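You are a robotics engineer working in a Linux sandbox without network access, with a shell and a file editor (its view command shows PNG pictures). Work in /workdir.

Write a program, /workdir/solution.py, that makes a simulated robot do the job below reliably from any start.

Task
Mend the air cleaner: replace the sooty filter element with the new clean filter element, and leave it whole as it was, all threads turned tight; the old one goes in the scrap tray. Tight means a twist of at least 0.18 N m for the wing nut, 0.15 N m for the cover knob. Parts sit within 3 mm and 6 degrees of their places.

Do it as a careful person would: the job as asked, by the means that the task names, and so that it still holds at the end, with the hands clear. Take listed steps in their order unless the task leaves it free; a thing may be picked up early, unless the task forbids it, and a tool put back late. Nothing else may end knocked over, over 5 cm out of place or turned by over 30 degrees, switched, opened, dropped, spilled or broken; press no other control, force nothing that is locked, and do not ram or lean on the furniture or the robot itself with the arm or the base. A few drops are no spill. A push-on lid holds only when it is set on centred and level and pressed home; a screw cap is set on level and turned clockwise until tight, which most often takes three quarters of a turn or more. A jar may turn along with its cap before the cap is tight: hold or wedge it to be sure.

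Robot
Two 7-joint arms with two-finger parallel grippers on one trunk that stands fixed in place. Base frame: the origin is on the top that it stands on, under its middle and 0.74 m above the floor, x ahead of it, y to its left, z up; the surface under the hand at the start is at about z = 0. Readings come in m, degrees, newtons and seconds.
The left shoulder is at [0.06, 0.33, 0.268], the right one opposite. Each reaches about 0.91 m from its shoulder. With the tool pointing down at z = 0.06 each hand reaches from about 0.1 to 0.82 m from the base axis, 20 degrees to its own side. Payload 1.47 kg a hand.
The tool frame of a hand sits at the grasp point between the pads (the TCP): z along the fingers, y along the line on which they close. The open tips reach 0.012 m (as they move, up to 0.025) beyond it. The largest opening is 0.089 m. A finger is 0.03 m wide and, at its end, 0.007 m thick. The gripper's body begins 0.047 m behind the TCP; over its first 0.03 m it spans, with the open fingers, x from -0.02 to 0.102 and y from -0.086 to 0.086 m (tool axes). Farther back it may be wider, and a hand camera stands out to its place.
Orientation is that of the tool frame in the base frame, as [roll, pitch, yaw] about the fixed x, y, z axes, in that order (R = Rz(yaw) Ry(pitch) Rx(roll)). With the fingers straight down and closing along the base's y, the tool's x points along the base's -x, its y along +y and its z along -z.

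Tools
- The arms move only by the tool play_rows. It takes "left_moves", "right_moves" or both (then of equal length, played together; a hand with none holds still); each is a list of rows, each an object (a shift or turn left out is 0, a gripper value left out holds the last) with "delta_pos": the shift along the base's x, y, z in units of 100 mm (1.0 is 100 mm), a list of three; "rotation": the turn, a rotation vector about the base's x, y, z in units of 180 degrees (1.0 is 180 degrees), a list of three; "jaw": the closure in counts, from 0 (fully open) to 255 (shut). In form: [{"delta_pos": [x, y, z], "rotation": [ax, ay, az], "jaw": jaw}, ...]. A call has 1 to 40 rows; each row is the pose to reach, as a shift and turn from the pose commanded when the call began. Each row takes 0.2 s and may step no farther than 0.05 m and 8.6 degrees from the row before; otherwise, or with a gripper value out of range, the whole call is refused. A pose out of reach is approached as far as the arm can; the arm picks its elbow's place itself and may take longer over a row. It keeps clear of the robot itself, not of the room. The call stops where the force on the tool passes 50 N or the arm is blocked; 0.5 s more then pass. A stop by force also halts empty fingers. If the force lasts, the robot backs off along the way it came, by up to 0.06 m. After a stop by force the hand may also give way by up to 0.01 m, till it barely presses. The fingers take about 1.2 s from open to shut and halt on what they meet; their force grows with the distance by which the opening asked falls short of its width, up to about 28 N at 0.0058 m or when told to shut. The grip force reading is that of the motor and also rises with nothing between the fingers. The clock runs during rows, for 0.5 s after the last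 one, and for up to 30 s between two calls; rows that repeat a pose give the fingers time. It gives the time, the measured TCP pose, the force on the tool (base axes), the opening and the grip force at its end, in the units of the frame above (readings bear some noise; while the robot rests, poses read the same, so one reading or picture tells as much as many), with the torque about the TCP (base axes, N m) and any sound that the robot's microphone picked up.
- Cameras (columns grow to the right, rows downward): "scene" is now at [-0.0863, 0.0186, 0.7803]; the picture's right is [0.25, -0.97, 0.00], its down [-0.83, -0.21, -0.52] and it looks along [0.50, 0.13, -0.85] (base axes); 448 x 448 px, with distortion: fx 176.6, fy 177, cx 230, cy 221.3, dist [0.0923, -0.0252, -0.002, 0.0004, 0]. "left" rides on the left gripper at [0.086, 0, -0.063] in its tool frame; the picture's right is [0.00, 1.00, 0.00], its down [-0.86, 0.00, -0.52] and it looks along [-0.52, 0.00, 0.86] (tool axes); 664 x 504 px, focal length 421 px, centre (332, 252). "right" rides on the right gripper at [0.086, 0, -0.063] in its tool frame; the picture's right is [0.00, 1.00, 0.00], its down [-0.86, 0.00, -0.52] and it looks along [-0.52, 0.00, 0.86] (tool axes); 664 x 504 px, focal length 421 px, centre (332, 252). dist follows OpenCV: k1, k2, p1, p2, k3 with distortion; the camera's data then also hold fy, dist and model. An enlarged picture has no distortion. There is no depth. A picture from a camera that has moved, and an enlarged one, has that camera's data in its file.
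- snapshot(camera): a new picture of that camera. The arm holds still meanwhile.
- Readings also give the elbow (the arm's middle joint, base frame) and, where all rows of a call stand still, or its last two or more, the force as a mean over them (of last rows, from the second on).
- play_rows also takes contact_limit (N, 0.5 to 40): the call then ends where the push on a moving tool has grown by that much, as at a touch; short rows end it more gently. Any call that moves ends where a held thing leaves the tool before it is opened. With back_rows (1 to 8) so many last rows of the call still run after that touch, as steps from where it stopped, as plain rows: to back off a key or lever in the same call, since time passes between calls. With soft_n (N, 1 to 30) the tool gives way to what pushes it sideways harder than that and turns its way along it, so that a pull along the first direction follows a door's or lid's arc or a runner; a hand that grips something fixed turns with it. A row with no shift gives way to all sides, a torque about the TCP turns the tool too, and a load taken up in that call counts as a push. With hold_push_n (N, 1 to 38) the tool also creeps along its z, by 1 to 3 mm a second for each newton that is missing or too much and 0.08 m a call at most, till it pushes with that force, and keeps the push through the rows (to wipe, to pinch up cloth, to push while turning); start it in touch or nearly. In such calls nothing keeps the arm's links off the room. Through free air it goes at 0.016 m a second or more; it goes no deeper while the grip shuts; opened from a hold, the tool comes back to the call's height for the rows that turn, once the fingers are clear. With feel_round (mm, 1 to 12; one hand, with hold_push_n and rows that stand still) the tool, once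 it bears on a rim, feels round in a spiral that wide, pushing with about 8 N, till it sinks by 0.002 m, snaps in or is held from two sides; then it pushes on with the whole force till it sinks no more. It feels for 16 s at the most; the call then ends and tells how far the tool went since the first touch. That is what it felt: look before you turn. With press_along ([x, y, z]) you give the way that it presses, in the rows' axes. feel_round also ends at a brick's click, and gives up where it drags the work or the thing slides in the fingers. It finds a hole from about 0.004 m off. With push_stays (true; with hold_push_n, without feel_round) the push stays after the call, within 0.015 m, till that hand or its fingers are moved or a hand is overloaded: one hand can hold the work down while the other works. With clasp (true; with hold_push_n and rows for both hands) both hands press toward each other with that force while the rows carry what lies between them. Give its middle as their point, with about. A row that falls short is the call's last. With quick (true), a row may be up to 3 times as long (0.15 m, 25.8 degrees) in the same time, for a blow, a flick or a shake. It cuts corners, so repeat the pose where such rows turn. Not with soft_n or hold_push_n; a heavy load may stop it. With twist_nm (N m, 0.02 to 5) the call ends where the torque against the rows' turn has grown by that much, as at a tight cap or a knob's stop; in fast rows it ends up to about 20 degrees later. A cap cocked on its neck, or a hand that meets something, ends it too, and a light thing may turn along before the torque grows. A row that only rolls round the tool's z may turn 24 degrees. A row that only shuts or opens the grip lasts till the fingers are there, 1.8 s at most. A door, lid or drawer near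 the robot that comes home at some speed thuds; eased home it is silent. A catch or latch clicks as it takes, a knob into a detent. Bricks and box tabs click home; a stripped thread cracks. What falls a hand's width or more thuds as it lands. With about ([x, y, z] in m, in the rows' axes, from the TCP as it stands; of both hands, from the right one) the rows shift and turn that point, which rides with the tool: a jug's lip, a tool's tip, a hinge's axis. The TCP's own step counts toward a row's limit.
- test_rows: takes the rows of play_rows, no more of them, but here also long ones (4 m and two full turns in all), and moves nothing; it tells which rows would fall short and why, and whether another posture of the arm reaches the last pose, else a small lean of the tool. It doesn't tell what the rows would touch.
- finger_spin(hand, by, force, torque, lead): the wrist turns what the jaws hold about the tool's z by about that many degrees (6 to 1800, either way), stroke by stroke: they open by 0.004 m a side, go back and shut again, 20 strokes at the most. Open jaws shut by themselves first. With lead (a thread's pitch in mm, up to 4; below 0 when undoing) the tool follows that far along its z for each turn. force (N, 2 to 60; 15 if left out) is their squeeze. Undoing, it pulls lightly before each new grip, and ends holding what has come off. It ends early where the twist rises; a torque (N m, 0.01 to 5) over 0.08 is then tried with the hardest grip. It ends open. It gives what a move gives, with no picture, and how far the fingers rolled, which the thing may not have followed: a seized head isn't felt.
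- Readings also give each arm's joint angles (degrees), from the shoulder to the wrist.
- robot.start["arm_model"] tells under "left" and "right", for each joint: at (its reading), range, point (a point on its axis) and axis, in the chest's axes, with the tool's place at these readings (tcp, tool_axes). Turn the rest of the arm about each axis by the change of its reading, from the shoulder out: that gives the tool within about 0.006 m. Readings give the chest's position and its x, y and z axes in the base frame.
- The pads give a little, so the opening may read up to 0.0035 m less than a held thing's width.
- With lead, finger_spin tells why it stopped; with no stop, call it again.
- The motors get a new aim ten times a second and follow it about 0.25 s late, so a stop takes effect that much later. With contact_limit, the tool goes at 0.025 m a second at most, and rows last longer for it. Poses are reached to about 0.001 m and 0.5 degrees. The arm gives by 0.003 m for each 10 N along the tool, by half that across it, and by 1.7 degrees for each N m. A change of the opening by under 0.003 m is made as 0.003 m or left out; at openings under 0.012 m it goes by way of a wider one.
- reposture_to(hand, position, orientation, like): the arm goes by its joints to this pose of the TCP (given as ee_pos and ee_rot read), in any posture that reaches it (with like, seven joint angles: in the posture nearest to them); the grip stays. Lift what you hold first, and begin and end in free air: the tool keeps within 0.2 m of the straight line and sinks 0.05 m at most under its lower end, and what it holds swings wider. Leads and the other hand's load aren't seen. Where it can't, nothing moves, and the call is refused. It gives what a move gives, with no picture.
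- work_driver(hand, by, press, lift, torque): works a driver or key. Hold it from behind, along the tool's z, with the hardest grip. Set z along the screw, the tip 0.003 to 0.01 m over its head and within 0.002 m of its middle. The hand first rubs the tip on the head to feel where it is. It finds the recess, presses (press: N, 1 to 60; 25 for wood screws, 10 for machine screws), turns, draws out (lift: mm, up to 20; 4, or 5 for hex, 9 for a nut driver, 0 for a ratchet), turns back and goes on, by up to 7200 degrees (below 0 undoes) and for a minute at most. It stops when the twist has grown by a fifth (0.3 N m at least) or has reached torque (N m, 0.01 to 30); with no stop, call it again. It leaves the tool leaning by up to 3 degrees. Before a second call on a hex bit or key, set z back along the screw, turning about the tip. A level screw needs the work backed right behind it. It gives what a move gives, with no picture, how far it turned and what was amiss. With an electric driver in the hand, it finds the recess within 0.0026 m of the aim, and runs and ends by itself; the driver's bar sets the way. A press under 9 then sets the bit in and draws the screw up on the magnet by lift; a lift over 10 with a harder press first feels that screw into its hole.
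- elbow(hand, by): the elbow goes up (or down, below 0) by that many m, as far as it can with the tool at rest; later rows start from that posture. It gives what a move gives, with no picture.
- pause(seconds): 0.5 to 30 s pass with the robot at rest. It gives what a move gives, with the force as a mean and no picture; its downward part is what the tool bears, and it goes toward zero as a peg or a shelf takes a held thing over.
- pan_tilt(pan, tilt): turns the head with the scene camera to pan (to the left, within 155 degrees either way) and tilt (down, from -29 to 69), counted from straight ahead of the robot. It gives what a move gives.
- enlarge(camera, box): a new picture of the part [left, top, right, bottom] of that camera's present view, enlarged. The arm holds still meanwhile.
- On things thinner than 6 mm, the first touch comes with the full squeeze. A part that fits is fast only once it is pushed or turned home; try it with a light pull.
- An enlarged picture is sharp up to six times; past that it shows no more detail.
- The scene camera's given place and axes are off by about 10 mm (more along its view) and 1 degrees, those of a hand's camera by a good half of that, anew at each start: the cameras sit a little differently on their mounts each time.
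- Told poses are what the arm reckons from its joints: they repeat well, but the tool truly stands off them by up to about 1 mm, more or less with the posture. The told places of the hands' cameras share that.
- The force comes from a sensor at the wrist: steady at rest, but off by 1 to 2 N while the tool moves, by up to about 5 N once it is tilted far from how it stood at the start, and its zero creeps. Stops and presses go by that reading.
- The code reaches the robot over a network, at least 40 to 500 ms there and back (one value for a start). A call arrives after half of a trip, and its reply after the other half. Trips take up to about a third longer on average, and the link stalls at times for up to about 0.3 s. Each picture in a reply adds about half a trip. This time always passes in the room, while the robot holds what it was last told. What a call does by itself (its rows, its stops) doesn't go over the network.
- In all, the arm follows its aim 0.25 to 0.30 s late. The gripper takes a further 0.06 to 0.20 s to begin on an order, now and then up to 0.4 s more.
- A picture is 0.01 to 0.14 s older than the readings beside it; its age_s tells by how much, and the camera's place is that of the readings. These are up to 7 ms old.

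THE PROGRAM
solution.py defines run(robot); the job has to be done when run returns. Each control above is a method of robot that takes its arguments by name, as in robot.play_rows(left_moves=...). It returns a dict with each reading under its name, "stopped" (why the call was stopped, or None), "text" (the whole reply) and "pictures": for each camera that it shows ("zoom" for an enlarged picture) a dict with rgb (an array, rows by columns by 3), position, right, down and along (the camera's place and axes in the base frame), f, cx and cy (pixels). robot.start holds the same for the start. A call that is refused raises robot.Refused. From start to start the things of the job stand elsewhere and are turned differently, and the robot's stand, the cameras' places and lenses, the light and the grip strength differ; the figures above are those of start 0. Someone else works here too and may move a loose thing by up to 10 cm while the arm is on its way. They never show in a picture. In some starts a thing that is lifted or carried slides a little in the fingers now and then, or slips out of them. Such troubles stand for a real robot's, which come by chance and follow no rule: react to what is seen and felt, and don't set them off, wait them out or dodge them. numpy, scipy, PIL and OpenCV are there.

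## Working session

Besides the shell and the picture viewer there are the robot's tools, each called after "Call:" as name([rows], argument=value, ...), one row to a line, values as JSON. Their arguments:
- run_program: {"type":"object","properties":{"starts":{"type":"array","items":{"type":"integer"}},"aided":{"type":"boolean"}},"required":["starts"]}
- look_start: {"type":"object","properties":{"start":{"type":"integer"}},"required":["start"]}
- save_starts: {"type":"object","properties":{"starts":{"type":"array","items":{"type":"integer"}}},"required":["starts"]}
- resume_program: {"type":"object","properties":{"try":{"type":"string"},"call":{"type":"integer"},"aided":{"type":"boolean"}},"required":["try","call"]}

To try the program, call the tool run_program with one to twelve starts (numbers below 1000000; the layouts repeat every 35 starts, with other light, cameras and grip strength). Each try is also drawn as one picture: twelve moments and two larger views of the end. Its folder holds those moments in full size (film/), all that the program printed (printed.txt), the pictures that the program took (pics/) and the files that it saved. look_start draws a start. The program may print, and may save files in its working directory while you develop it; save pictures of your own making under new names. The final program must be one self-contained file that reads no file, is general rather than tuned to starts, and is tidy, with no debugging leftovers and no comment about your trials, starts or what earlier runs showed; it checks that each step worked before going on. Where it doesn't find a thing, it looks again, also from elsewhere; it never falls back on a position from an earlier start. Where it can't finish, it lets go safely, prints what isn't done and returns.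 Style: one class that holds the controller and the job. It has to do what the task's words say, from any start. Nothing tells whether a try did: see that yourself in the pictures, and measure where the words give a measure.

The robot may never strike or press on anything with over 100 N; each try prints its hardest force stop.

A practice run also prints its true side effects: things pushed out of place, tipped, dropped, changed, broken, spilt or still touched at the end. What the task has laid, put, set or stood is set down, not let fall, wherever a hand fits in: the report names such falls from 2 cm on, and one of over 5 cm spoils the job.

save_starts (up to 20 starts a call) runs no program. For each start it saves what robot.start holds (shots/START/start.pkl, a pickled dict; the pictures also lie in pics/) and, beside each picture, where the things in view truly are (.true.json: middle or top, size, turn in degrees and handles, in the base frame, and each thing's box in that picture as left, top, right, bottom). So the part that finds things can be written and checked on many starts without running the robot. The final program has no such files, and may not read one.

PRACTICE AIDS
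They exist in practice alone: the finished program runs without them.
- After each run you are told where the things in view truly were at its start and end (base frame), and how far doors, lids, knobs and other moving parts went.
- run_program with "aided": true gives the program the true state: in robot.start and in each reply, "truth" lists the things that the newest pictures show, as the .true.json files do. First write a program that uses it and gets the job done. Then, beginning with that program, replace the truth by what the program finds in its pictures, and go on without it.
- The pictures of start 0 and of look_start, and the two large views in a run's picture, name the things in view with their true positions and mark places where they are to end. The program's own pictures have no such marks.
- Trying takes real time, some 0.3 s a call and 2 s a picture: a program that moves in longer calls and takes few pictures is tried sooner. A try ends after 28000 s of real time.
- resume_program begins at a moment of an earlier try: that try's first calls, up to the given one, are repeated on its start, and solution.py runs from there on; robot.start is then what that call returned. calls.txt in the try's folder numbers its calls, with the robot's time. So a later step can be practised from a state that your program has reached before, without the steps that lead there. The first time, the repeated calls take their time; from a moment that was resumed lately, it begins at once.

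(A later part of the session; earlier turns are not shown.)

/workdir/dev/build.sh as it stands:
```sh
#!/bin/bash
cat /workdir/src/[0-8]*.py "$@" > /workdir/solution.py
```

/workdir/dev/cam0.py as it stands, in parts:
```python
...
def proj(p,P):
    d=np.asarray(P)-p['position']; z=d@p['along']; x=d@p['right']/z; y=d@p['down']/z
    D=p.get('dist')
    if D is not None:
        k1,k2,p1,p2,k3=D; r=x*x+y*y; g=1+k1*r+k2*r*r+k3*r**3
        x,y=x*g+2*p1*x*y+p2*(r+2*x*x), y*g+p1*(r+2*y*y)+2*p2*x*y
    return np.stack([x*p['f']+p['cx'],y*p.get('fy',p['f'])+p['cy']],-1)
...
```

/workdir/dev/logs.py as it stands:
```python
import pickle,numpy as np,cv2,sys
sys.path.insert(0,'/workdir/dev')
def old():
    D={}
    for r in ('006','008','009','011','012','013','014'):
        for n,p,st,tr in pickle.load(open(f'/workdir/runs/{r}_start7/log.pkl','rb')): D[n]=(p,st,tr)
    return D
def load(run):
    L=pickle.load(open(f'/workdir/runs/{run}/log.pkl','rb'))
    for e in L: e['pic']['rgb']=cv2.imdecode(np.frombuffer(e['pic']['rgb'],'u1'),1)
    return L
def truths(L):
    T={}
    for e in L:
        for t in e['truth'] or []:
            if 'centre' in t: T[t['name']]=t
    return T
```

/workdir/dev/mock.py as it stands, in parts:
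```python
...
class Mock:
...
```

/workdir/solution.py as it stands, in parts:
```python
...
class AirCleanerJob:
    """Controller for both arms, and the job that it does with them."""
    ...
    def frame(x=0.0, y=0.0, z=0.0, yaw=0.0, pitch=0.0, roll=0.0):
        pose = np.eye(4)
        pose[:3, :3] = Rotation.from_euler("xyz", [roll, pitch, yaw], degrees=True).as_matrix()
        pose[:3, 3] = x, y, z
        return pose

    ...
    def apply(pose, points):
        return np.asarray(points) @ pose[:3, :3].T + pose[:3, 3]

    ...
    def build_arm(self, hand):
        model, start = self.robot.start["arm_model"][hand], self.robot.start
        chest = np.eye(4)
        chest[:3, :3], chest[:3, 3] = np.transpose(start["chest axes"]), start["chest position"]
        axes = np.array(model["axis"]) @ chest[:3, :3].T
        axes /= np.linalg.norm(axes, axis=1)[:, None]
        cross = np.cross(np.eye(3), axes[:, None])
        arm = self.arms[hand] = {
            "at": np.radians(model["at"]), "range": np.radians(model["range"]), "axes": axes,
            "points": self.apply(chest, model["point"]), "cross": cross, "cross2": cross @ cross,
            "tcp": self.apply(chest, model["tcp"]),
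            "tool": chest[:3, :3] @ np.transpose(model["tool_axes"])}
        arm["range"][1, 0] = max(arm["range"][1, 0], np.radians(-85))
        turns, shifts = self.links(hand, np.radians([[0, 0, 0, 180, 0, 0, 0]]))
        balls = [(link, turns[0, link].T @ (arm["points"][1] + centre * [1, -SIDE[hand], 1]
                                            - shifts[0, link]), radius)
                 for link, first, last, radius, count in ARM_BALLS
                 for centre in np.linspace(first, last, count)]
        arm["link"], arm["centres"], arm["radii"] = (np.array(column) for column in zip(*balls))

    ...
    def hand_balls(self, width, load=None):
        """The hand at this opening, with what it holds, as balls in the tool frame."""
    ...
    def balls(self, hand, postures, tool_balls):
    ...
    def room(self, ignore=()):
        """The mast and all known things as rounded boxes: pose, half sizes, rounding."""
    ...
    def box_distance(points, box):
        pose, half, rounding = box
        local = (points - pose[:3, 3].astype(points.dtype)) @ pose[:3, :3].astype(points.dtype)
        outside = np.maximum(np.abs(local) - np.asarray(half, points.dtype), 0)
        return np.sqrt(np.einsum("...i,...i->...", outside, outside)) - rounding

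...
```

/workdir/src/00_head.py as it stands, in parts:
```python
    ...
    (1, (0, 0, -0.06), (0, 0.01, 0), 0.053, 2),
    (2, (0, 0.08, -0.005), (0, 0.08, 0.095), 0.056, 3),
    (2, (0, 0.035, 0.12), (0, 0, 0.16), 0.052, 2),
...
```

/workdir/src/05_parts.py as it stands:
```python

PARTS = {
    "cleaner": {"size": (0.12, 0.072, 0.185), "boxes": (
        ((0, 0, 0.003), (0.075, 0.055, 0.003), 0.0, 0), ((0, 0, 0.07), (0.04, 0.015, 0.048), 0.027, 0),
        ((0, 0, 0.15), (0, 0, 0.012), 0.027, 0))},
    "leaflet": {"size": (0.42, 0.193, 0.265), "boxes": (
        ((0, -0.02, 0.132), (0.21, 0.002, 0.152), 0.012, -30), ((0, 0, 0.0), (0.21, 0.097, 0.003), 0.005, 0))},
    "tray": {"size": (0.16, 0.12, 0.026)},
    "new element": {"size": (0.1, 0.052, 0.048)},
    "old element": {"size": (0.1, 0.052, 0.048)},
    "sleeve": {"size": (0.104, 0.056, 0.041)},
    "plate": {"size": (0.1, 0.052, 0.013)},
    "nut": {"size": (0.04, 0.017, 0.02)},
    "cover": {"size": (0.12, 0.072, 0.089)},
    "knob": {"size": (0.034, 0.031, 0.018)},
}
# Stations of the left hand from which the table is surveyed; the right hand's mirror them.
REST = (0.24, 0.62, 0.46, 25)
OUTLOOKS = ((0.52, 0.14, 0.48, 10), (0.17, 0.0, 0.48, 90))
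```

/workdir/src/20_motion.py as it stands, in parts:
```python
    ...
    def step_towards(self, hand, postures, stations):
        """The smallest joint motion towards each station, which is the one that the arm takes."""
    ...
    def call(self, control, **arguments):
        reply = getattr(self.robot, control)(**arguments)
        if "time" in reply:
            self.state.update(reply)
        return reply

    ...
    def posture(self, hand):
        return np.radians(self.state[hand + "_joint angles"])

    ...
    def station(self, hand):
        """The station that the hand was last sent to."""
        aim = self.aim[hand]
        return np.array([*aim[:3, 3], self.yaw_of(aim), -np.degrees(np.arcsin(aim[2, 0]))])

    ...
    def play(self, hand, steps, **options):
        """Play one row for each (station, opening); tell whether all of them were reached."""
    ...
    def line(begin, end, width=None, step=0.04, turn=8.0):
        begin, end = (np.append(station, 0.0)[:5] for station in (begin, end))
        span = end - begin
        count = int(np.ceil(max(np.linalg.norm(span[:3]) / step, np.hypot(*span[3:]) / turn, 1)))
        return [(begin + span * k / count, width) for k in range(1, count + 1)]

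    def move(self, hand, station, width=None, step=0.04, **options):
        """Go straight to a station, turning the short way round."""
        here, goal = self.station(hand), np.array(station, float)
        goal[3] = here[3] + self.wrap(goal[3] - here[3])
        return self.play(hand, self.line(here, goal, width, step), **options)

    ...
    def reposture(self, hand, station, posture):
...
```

View /workdir/pics/s.png

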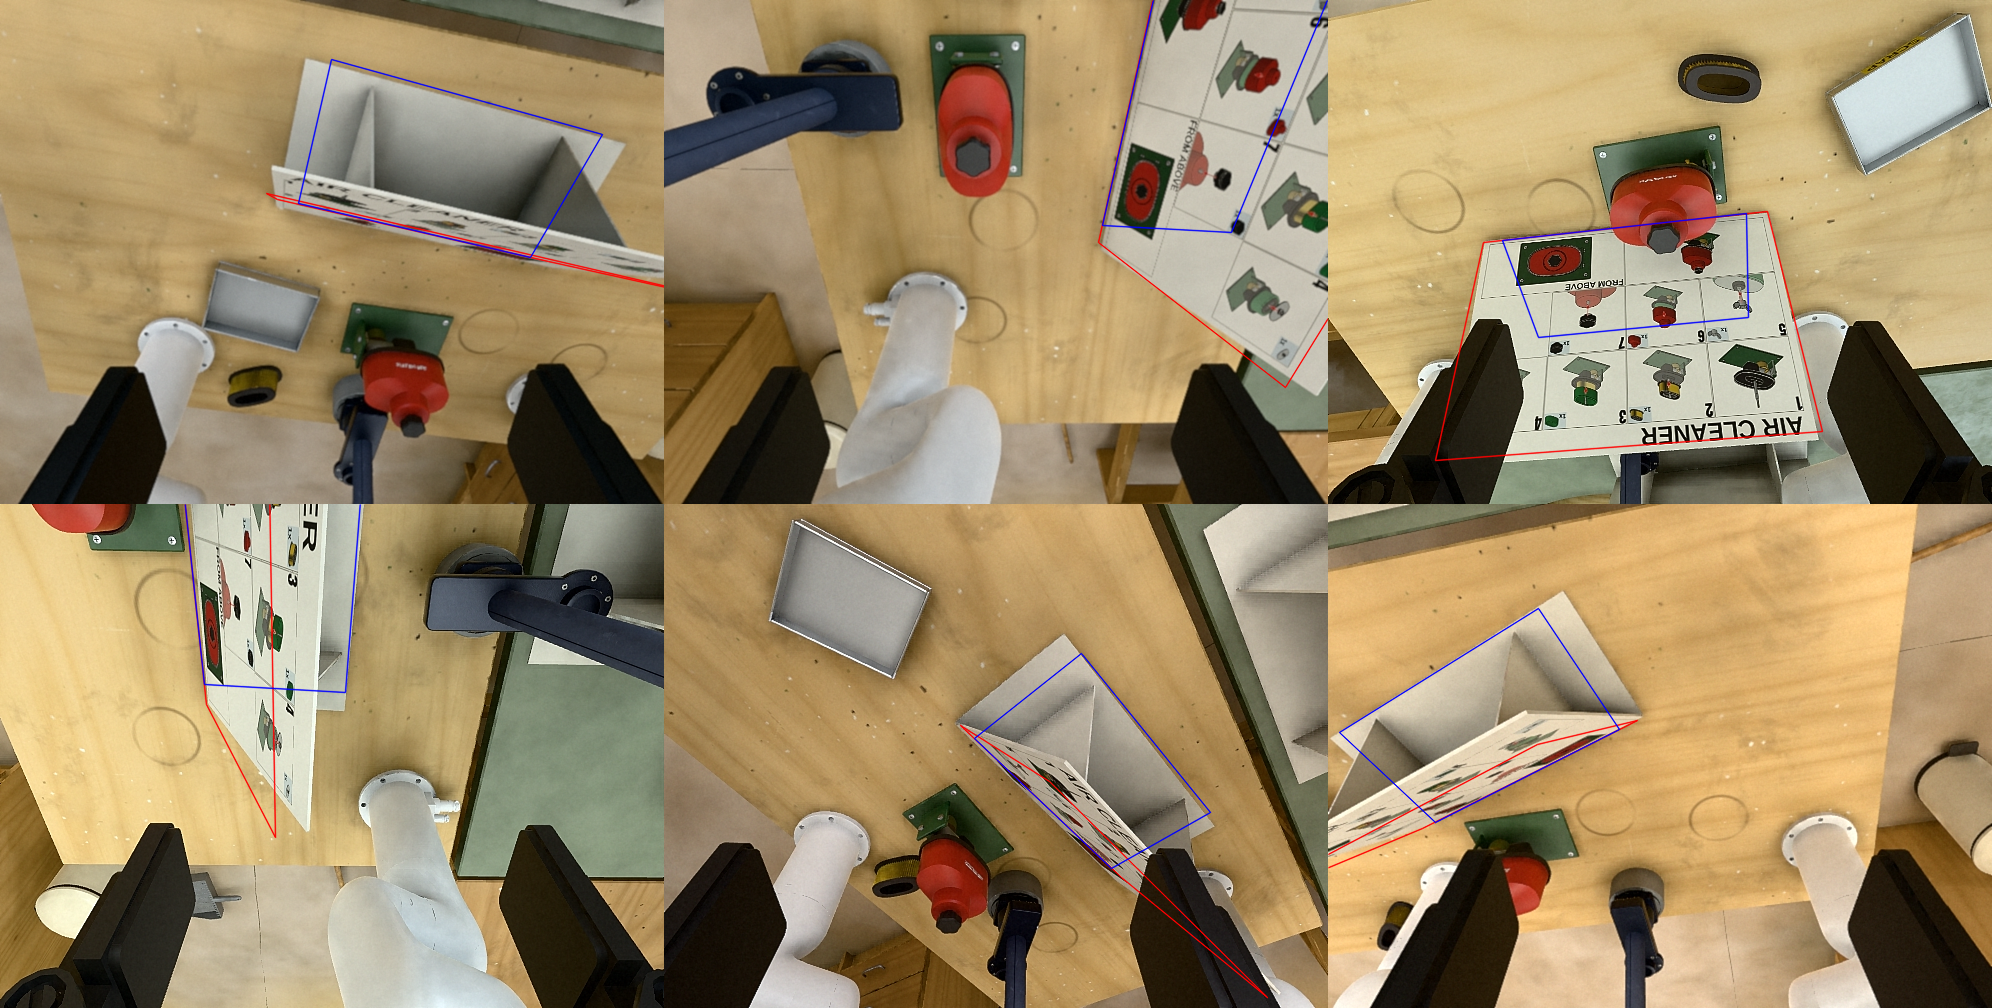

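```bash
cd /workdir; sed -i 's/((0, -0.02, 0.132), (0.21, 0.002, 0.152), 0.012, -30)/((0, -0.025, 0.132), (0.21, 0.001, 0.15), 0.002, -28)/' src/05_parts.py; dev/build.sh; cat > /tmp/t.py <<'E'
import sys,pickle,re; sys.path[:0]=['/workdir','/workdir/dev']
import solution as S,mock,numpy as np,json,glob
T=pickle.load(open('/workdir/dev/truth.pkl','rb'))
for s in (5,7,14,22,26,27,33,19,1,11):
    m=mock.Mock(s); j=S.AirCleanerJob(m)
    t0=[t for f in glob.glob(f'/workdir/shots/{s}/pics/*.true.json') for t in (lambda d: d if isinstance(d,list) else d['things'])(json.load(open(f))) if t['name']=='air cleaner leaflet']
    Q={h:[m.q[h]] for h in m.q}
    for l in open(f"/workdir/runs/{T[s]['run']}/out.txt"):
        if l[0]!=' ': Q[l.split()[0]].append(np.radians(eval(re.findall(r'\[[^\]]*\]',l)[1])))
    out=[]
    for t in t0[:1]+[T[s]['air cleaner leaflet']]:
        j.things={'leaflet':j.frame(*t['centre'][:2],0,t['yaw'])}; box=j.room()[4]
        for h in Q:
            q=np.concatenate([np.linspace(a,b,40) for a,b in zip(Q[h],Q[h][1:])]); c,r,link=j.balls(h,q,j.hand_balls(0.08))
            d=j.box_distance(c,box)-r; k=np.unravel_index(d.argmin(),d.shape); out.append((h[0],round(float(d.min()),3),'start',round(float(d[0].min()),3),'ball',int(k[1])))
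    print(s,out)
E
python3 /tmp/t.py
```

```text
5 [('l', 0.201, 'start', 0.252, 'ball', 39), ('r', -0.023, 'start', 0.059, 'ball', 7), ('l', 0.202, 'start', 0.262, 'ball', 39), ('r', -0.005, 'start', 0.071, 'ball', 7)]
7 [('l', 0.065, 'start', 0.147, 'ball', 7), ('r', -0.023, 'start', 0.064, 'ball', 7), ('l', 0.081, 'start', 0.161, 'ball', 7), ('r', 0.004, 'start', 0.095, 'ball', 7)]
14 [('l', 0.2, 'start', 0.249, 'ball', 39), ('r', -0.036, 'start', 0.026, 'ball', 7), ('l', 0.2, 'start', 0.252, 'ball', 39), ('r', -0.017, 'start', 0.017, 'ball', 7)]
22 [('l', -0.014, 'start', 0.065, 'ball', 7), ('r', 0.159, 'start', 0.24, 'ball', 7), ('l', 0.005, 'start', 0.086, 'ball', 7), ('r', 0.166, 'start', 0.243, 'ball', 7)]
26 [('l', -0.001, 'start', 0.083, 'ball', 7), ('r', 0.009, 'start', 0.094, 'ball', 7), ('l', 0.004, 'start', 0.089, 'ball', 7), ('r', 0.01, 'start', 0.095, 'ball', 7)]
27 [('l', -0.025, 'start', 0.057, 'ball', 7), ('r', 0.099, 'start', 0.184, 'ball', 7), ('l', 0.005, 'start', 0.085, 'ball', 7), ('r', 0.11, 'start', 0.194, 'ball', 7)]
33 [('l', 0.046, 'start', 0.124, 'ball', 7), ('r', -0.017, 'start', 0.071, 'ball', 7), ('l', 0.056, 'start', 0.13, 'ball', 7), ('r', 0.008, 'start', 0.097, 'ball', 7)]
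19 [('l', 0.022, 'start', 0.104, 'ball', 7), ('r', 0.008, 'start', 0.029, 'ball', 7), ('l', 0.022, 'start', 0.104, 'ball', 7), ('r', 0.008, 'start', 0.029, 'ball', 7)]
1 [('l', 0.102, 'start', 0.102, 'ball', 0), ('r', 0.205, 'start', 0.29, 'ball', 43)]
11 [('l', 0.197, 'start', 0.257, 'ball', 38), ('r', 0.113, 'start', 0.117, 'ball', 39), ('l', 0.197, 'start', 0.257, 'ball', 38), ('r', 0.113, 'start', 0.117, 'ball', 39)]
```

```bash
cd /workdir; sed -i 's/(2, (0, 0.08, -0.005), (0, 0.08, 0.095), 0.056, 3)/(2, (0, 0.08, -0.005), (0, 0.08, 0.095), 0.061, 3)/' src/00_head.py; cat > dev/d_t.py <<'E'

import sys
def run(robot):
    sys.stdout=open('out.txt','w',buffering=1)
    j=AirCleanerJob(robot); h='right'
    j.move('left',(0.3,0.55,0.45,180))
    def go(st,dj1):
        q0=j.posture(h); Q=[]
        for u in np.linspace(-2,2,81):
            q=np.radians([0,0,0,90,0,90,0.]); q[0]=np.arctan2(st[1]+0.33,st[0]-0.06)+u; q[2]=-u; q[6]=q[0]+q[2]-np.radians(st[3]); Q.append(q)
        Q=np.array(Q)
        for _ in range(20): Q,e=j.step_towards(h,Q,np.tile(np.array(st,float),(len(Q),1)))
        Q=Q[e<1e-4]; q=Q[np.abs(Q[:,0]-np.radians(dj1)).argmin()]
        m=q0[None]
        for _ in range(20): m,e=j.step_towards(h,m,np.array([st],float))
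        t=j.state['time']; ok=j.reposture(h,np.array(st,float),q)
        print(ok,st,'asked',np.degrees(q).round(0),'got',np.degrees(j.posture(h)).round(0),'minnorm',np.degrees(m[0]).round(0)[:3],round(j.state['time']-t,1))
    A=(0.42,-0.2,0.42,0); Bb=(0.3,-0.3,0.42,60); C=(0.55,-0.1,0.4,-40)
    for st,a in ((A,20),(A,30),(A,50),(A,20),(A,-25),(A,35),(A,-50),(Bb,5),(Bb,20),(Bb,-10),(Bb,-45),(Bb,15),(C,25),(C,35),(C,5),(C,45),(A,60),(Bb,-30),(C,10)): go(st,a)
    for by in (-0.01,-0.02,0.02,0.02):
        r=j.call('elbow',hand=h,by=by); print(by,j.state[h+'_joint angles'],j.state['time'],r['text'].split('\n')[0][:80])
    for st in ((0.55,-0.1,0.4,140),(0.55,-0.1,0.4,-40)):
        j.play(h,j.line(j.station(h),st,turn=20)); print(j.state[h+'_joint angles'])
E
dev/build.sh dev/d_t.py
```

```text
(no output)
```

Call:
run_program(starts=[29], aided=true)

```text
start 29: the program ran to its end; ended at 49 s after 26 calls; force stops 0; side effects: none; picture: runs/021_start29/film.png
truly, at the start (base frame, m): clean filter element middle [0.258, -0.117, 0.024], turned 179.0 degrees; filter cover middle [0.1, 0.18, 0.123], turned 90.0 degrees; cover knob middle [0.1, 0.18, 0.176], turned 90.0 degrees; scrap tray top [0.128, -0.048, 0.004], turned 92.0 degrees
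truly, at the end (base frame, m): clean filter element middle [0.258, -0.117, 0.024], turned 179.0 degrees; filter cover middle [0.1, 0.18, 0.123], turned 90.0 degrees; cover knob middle [0.1, 0.18, 0.176], turned 90.0 degrees; scrap tray top [0.128, -0.048, 0.004], turned 92.0 degrees
```

```bash
cd /workdir; cat runs/021_start29/out.txt
```

```text
True (0.42, -0.2, 0.42, 0) asked [ 20. -16.   0. 102.   0.  94.  20.] got [ 17. -16.   2. 102.   1.  94.  19.] minnorm [ 19. -16.   1.] 3.9
True (0.42, -0.2, 0.42, 0) asked [ 29. -16.  -8. 102.  -2.  94.  22.] got [ 28. -16.  -7. 102.  -2.  94.  22.] minnorm [ 17. -16.   2.] 1.0
True (0.42, -0.2, 0.42, 0) asked [ 49. -17. -23. 101.  -7.  95.  26.] got [ 46. -17. -21. 102.  -6.  94.  26.] minnorm [ 28. -16.  -7.] 1.1
True (0.42, -0.2, 0.42, 0) asked [ 20. -16.   0. 102.   0.  94.  20.] got [ 19. -16.   0. 102.   0.  94.  20.] minnorm [ 46. -17. -21.] 1.3
True (0.42, -0.2, 0.42, 0) asked [-26. -20.  35. 101.  12.  96.   8.] got [-24. -20.  33. 101.  11.  95.   9.] minnorm [ 19. -16.   0.] 1.7
True (0.42, -0.2, 0.42, 0) asked [ 36. -16. -13. 102.  -4.  94.  23.] got [ 35. -16. -12. 102.  -3.  94.  23.] minnorm [-24. -20.  34.] 2.0
True (0.42, -0.2, 0.42, 0) asked [-49. -29.  48. 100.  21.  99.  -1.] got [-50. -29.  49. 100.  22.  99.  -1.] minnorm [ 35. -16. -12.] 2.4
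True (0.3, -0.3, 0.42, 60) asked [  4. -41.   2. 120.   1. 102. -55.] got [  4. -41.   1. 120.   1. 101. -54.] minnorm [-25. -44.  16.] 1.9
True (0.3, -0.3, 0.42, 60) asked [ 21. -42.  -7. 120.  -5. 102. -45.] got [ 21. -42.  -7. 120.  -5. 102. -46.] minnorm [  4. -41.   1.] 1.1
True (0.3, -0.3, 0.42, 60) asked [-10. -42.   9. 120.   6. 102. -62.] got [-10. -42.   9. 120.   6. 102. -62.] minnorm [ 21. -42.  -7.] 1.4
True (0.3, -0.3, 0.42, 60) asked [-45. -50.  24. 119.  19. 108. -82.] got [-44. -50.  24. 119.  19. 107. -82.] minnorm [-10. -42.   9.] 1.5
True (0.3, -0.3, 0.42, 60) asked [ 14. -42.  -4. 120.  -3. 102. -49.] got [ 14. -42.  -4. 120.  -2. 102. -49.] minnorm [-44. -50.  24.] 1.9
True (0.55, -0.1, 0.4, -40) asked [25. 16.  0. 68.  0. 96. 65.] got [23. 16.  3. 68. -1. 96. 66.] minnorm [ 5. 18. 28.] 3.1
True (0.55, -0.1, 0.4, -40) asked [ 35.  17. -13.  68.   4.  96.  63.] got [ 34.  16. -12.  68.   3.  96.  63.] minnorm [23. 16.  3.] 1.0
True (0.55, -0.1, 0.4, -40) asked [ 6. 18. 26. 68. -8. 96. 70.] got [ 5. 18. 27. 68. -8. 96. 70.] minnorm [ 34.  17. -12.] 1.6
True (0.55, -0.1, 0.4, -40) asked [ 44.  18. -26.  68.   8.  96.  61.] got [ 44.  17. -24.  68.   7.  96.  61.] minnorm [ 5. 18. 27.] 1.8
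True (0.42, -0.2, 0.42, 0) asked [ 59. -19. -30. 101.  -9.  95.  29.] got [ 60. -19. -30. 102. -10.  95.  30.] minnorm [ 50. -18. -24.] 1.6
True (0.3, -0.3, 0.42, 60) asked [-31. -46.  19. 119.  14. 105. -74.] got [-30. -46.  19. 119.  14. 105. -73.] minnorm [ 65. -52. -26.] 2.8
True (0.55, -0.1, 0.4, -40) asked [11. 17. 19. 68. -6. 96. 69.] got [12. 17. 18. 67. -5. 97. 68.] minnorm [-112.  -27.  115.] 3.6
-0.01 [-7.3, 21.0, 45.3, 67.3, -14.8, 97.5, 74.0] 40.1 time: 40.1
-0.02 [-20.1, 30.1, 71.1, 66.5, -29.0, 101.4, 82.1] 41.3 time: 41.3
0.02 [-11.0, 22.5, 51.4, 67.1, -17.6, 98.1, 75.7] 42.5 time: 42.5
0.02 [2.5, 18.3, 30.5, 67.6, -9.3, 96.5, 70.8] 43.7 time: 43.7
[-13.5, 23.4, 55.2, 67.5, -19.0, 98.1, -103.6]
[5.7, 17.8, 26.2, 67.4, -7.8, 96.6, 70.0]
```

```bash
cd /workdir; cat > /tmp/t.py <<'E'
import sys,pickle; sys.path[:0]=['/workdir','/workdir/dev']
import solution as S,mock,numpy as np,cv2
from logs import *; from cam0 import proj
import matplotlib; matplotlib.use('Agg'); import matplotlib.pyplot as plt
T=pickle.load(open('/workdir/dev/truth.pkl','rb'))
j=S.AirCleanerJob(mock.Mock(0))
D={k:[] for k in('red','green','tray','elem','board','floor','wood2')}; W=[]
rng=np.random.default_rng(0)
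for s in range(35):
    t=T[s]; F={k:j.frame(*v['centre'][:2],0,v['yaw']) for k,v in t.items() if k!='run'}
    for e in load(t['run']):
        p=e['pic']; im=cv2.blur(p['rgb'],(3,3)).astype(float)
        def samp(P):
            q=proj(p,P).round().astype(int); ok=(q[:,0]>2)&(q[:,0]<661)&(q[:,1]>2)&(q[:,1]<310)&((P-p['position'])@p['along']>0.1); return im[q[ok,1],q[ok,0]]
        box=lambda F,c,h,n: j.apply(F,np.array(c)+rng.uniform(-1,1,(n,3))*h)
        C=F['filter cover']; w=samp(box(C,(0,0.1,0),(0.4,0.25,0),600)); w=w[(w[:,0]>w[:,1])&(w[:,1]>1.2*w[:,2])&(w[:,1]>0.6*w[:,0])]
        if len(w)<60: continue
        wood=np.median(w,0); W.append(wood)
        f=lambda c: np.log((c+10)/(wood+10))
        D['wood2'].append(f(w[:30])); D['red'].append(f(samp(box(C,(0,0,0.12),(0.045,0.02,0.02),8))))
        D['green'].append(f(samp(box(C,(0,0.044,0.004),(0.05,0.004,0),8)))); D['tray'].append(f(samp(box(F['scrap tray'],(0,0,0.01),(0.06,0.04,0),8))))
        D['elem'].append(f(samp(box(F['clean filter element'],(0,0,0.024),(0.035,0.015,0.02),12))))
        D['floor'].append(f(samp(box(C,(0,-0.4,0),(0.4,0.1,0),12))))
        if 'air cleaner leaflet' in F: D['board'].append(f(samp(box(F['air cleaner leaflet'],(0,-0.025,0.132),(0.19,0.0,0),12))))
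W=np.array(W); print(len(W),np.percentile(W,[0,5,50,95,100],axis=0),np.percentile(np.log(W[:,[0,2]]/W[:,1:2]),[0,5,50,95,100],axis=0))
fig,ax=plt.subplots(1,2,figsize=(18,9))
for k,c in zip(D,('r','g','b','k','c','m','orange')):
    l=np.concatenate(D[k]); ax[0].plot(l[:,0]-l[:,1],l[:,2]-l[:,1],'.',c=c,ms=2,label=k); ax[1].plot(l.mean(1),l[:,2]-l[:,1],'.',c=c,ms=2)
ax[0].legend(); [a.grid() for a in ax]; plt.tight_layout(); plt.savefig('/workdir/pics/s.png',dpi=100)
E
python3 /tmp/t.py
```

```text
Traceback (most recent call last):
  File "/tmp/t.py", line 4, in <module>
    import matplotlib; matplotlib.use('Agg'); import matplotlib.pyplot as plt
    ^^^^^^^^^^^^^^^^^
ModuleNotFoundError: No module named 'matplotlib'
```

View /workdir/pics/s.png

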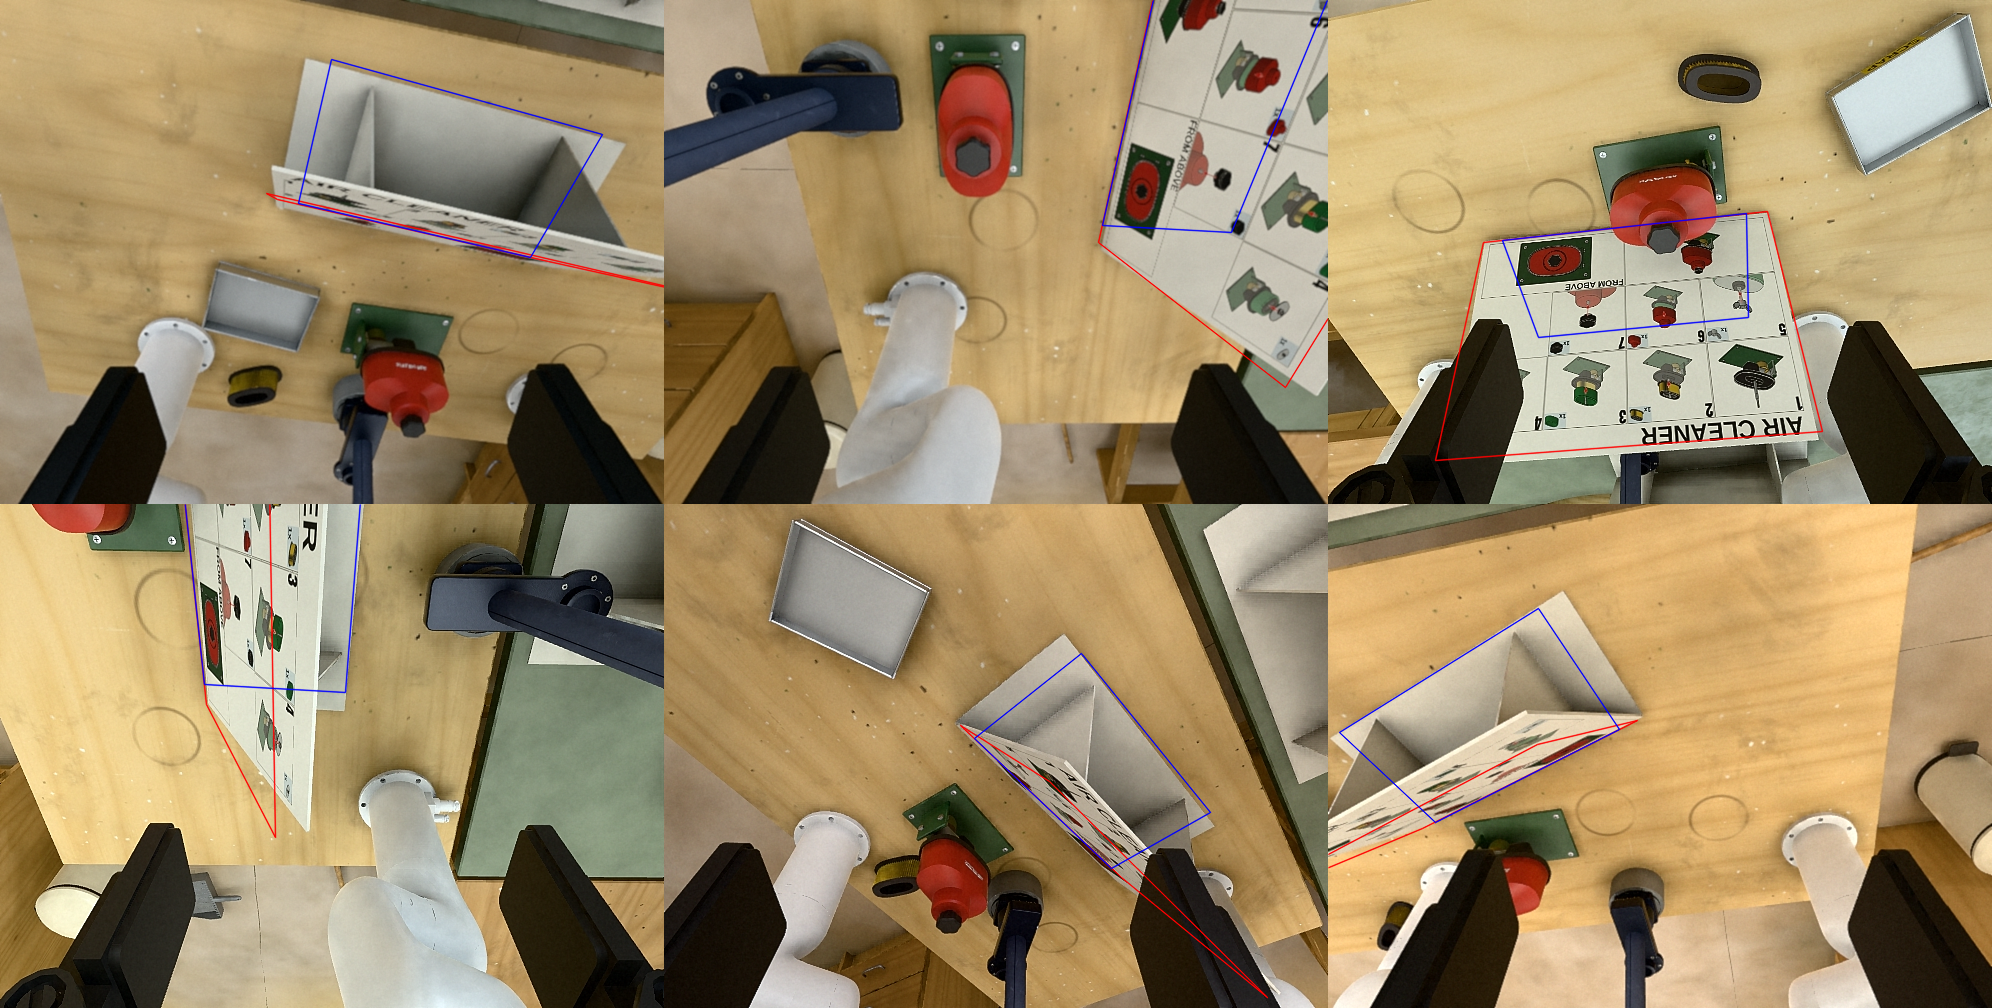

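```bash
cd /workdir; sed -i '/^import matplotlib/d; /^fig,ax/,$d' /tmp/t.py; cat >> /tmp/t.py <<'E'
im=np.full((800,1600,3),255,'u1')
def px(a,b,k): return (int(400+a*250) if k==0 else int(1400+a*220)), int(400-b*300)
for v in np.arange(-3,2.1,0.5):
    for k in (0,1):
        if (k==0 and abs(v)<=1.5) or (k==1 and -2.6<v<1): cv2.line(im,px(v,-1.3,k),px(v,1.3,k),(200,200,200)); cv2.putText(im,str(v),px(v,-1.25,k),0,0.5,(0,0,0))
    cv2.line(im,(0,px(0,v,0)[1]),(1600,px(0,v,0)[1]),(200,200,200)); cv2.putText(im,str(v),(0,px(0,v,0)[1]),0,0.5,(0,0,0))
for i,(k,c) in enumerate(zip(D,((0,0,255),(0,160,0),(255,0,0),(0,0,0),(255,200,0),(255,0,255),(0,160,255)))):
    cv2.putText(im,k,(50,20+20*i),0,0.6,c,2)
    for l in np.concatenate(D[k]): cv2.circle(im,px(l[0]-l[1],l[2]-l[1],0),1,c,-1); cv2.circle(im,px(l.mean(),l[2]-l[1],1),1,c,-1)
cv2.imwrite('/workdir/pics/s.png',im)
E
python3 /tmp/t.py
```

```text
Traceback (most recent call last):
  File "/tmp/t.py", line 20, in <module>
    D['green'].append(f(samp(box(C,(0,0.044,0.004),(0.05,0.004,0),8)))); D['tray'].append(f(samp(box(F['scrap tray'],(0,0,0.01),(0.06,0.04,0),8))))
                                                                                                     ~^^^^^^^^^^^^^^
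KeyError: 'scrap tray'
```

View /workdir/pics/s.png

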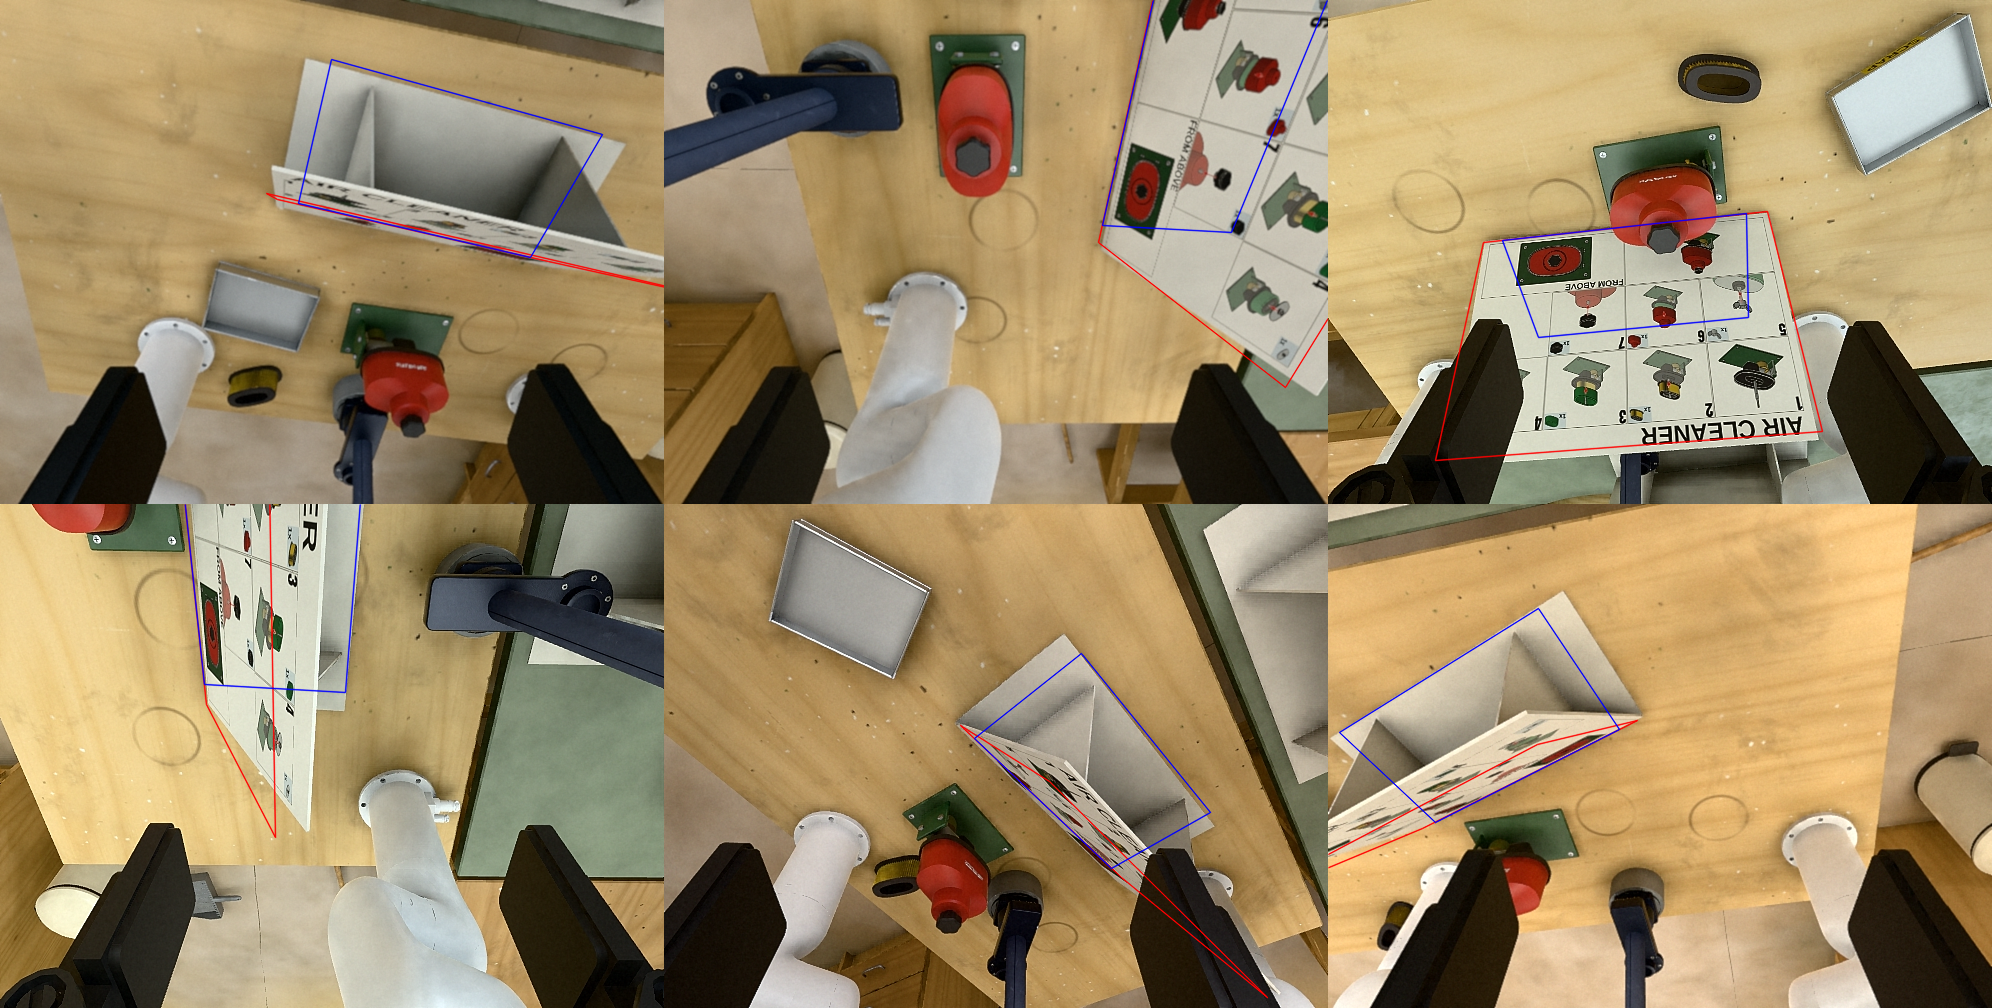

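```bash
cd /workdir; sed -i "s/            if 'centre' in t: T\[t\['name'\]\]=t/            if 'centre' in t: T[t['name']]=t\n            elif 'top' in t: T.setdefault(t['name'],dict(t,centre=t['top']))/" dev/logs.py; python3 - <<'E'
import sys,pickle; sys.path.insert(0,'dev')
from logs import *
T=pickle.load(open('dev/truth.pkl','rb'))
for s in T:
    r=T[s]['run']; T[s]=truths(load(r)); T[s]['run']=r
    print([k for k in ('scrap tray','filter cover','clean filter element') if k not in T[s]] or '',end='')
pickle.dump(T,open('dev/truth.pkl','wb'))
E
python3 /tmp/t.py
```

```text
164 [[128.    106.     62.   ]
 [152.15  124.     80.   ]
 [191.75  156.    103.   ]
 [229.85  186.425 124.925]
 [245.    197.    135.   ]] [[ 0.0282 -0.5596]
 [ 0.143  -0.4875]
 [ 0.2061 -0.4278]
 [ 0.2713 -0.3709]
 [ 0.2958 -0.3102]]
```

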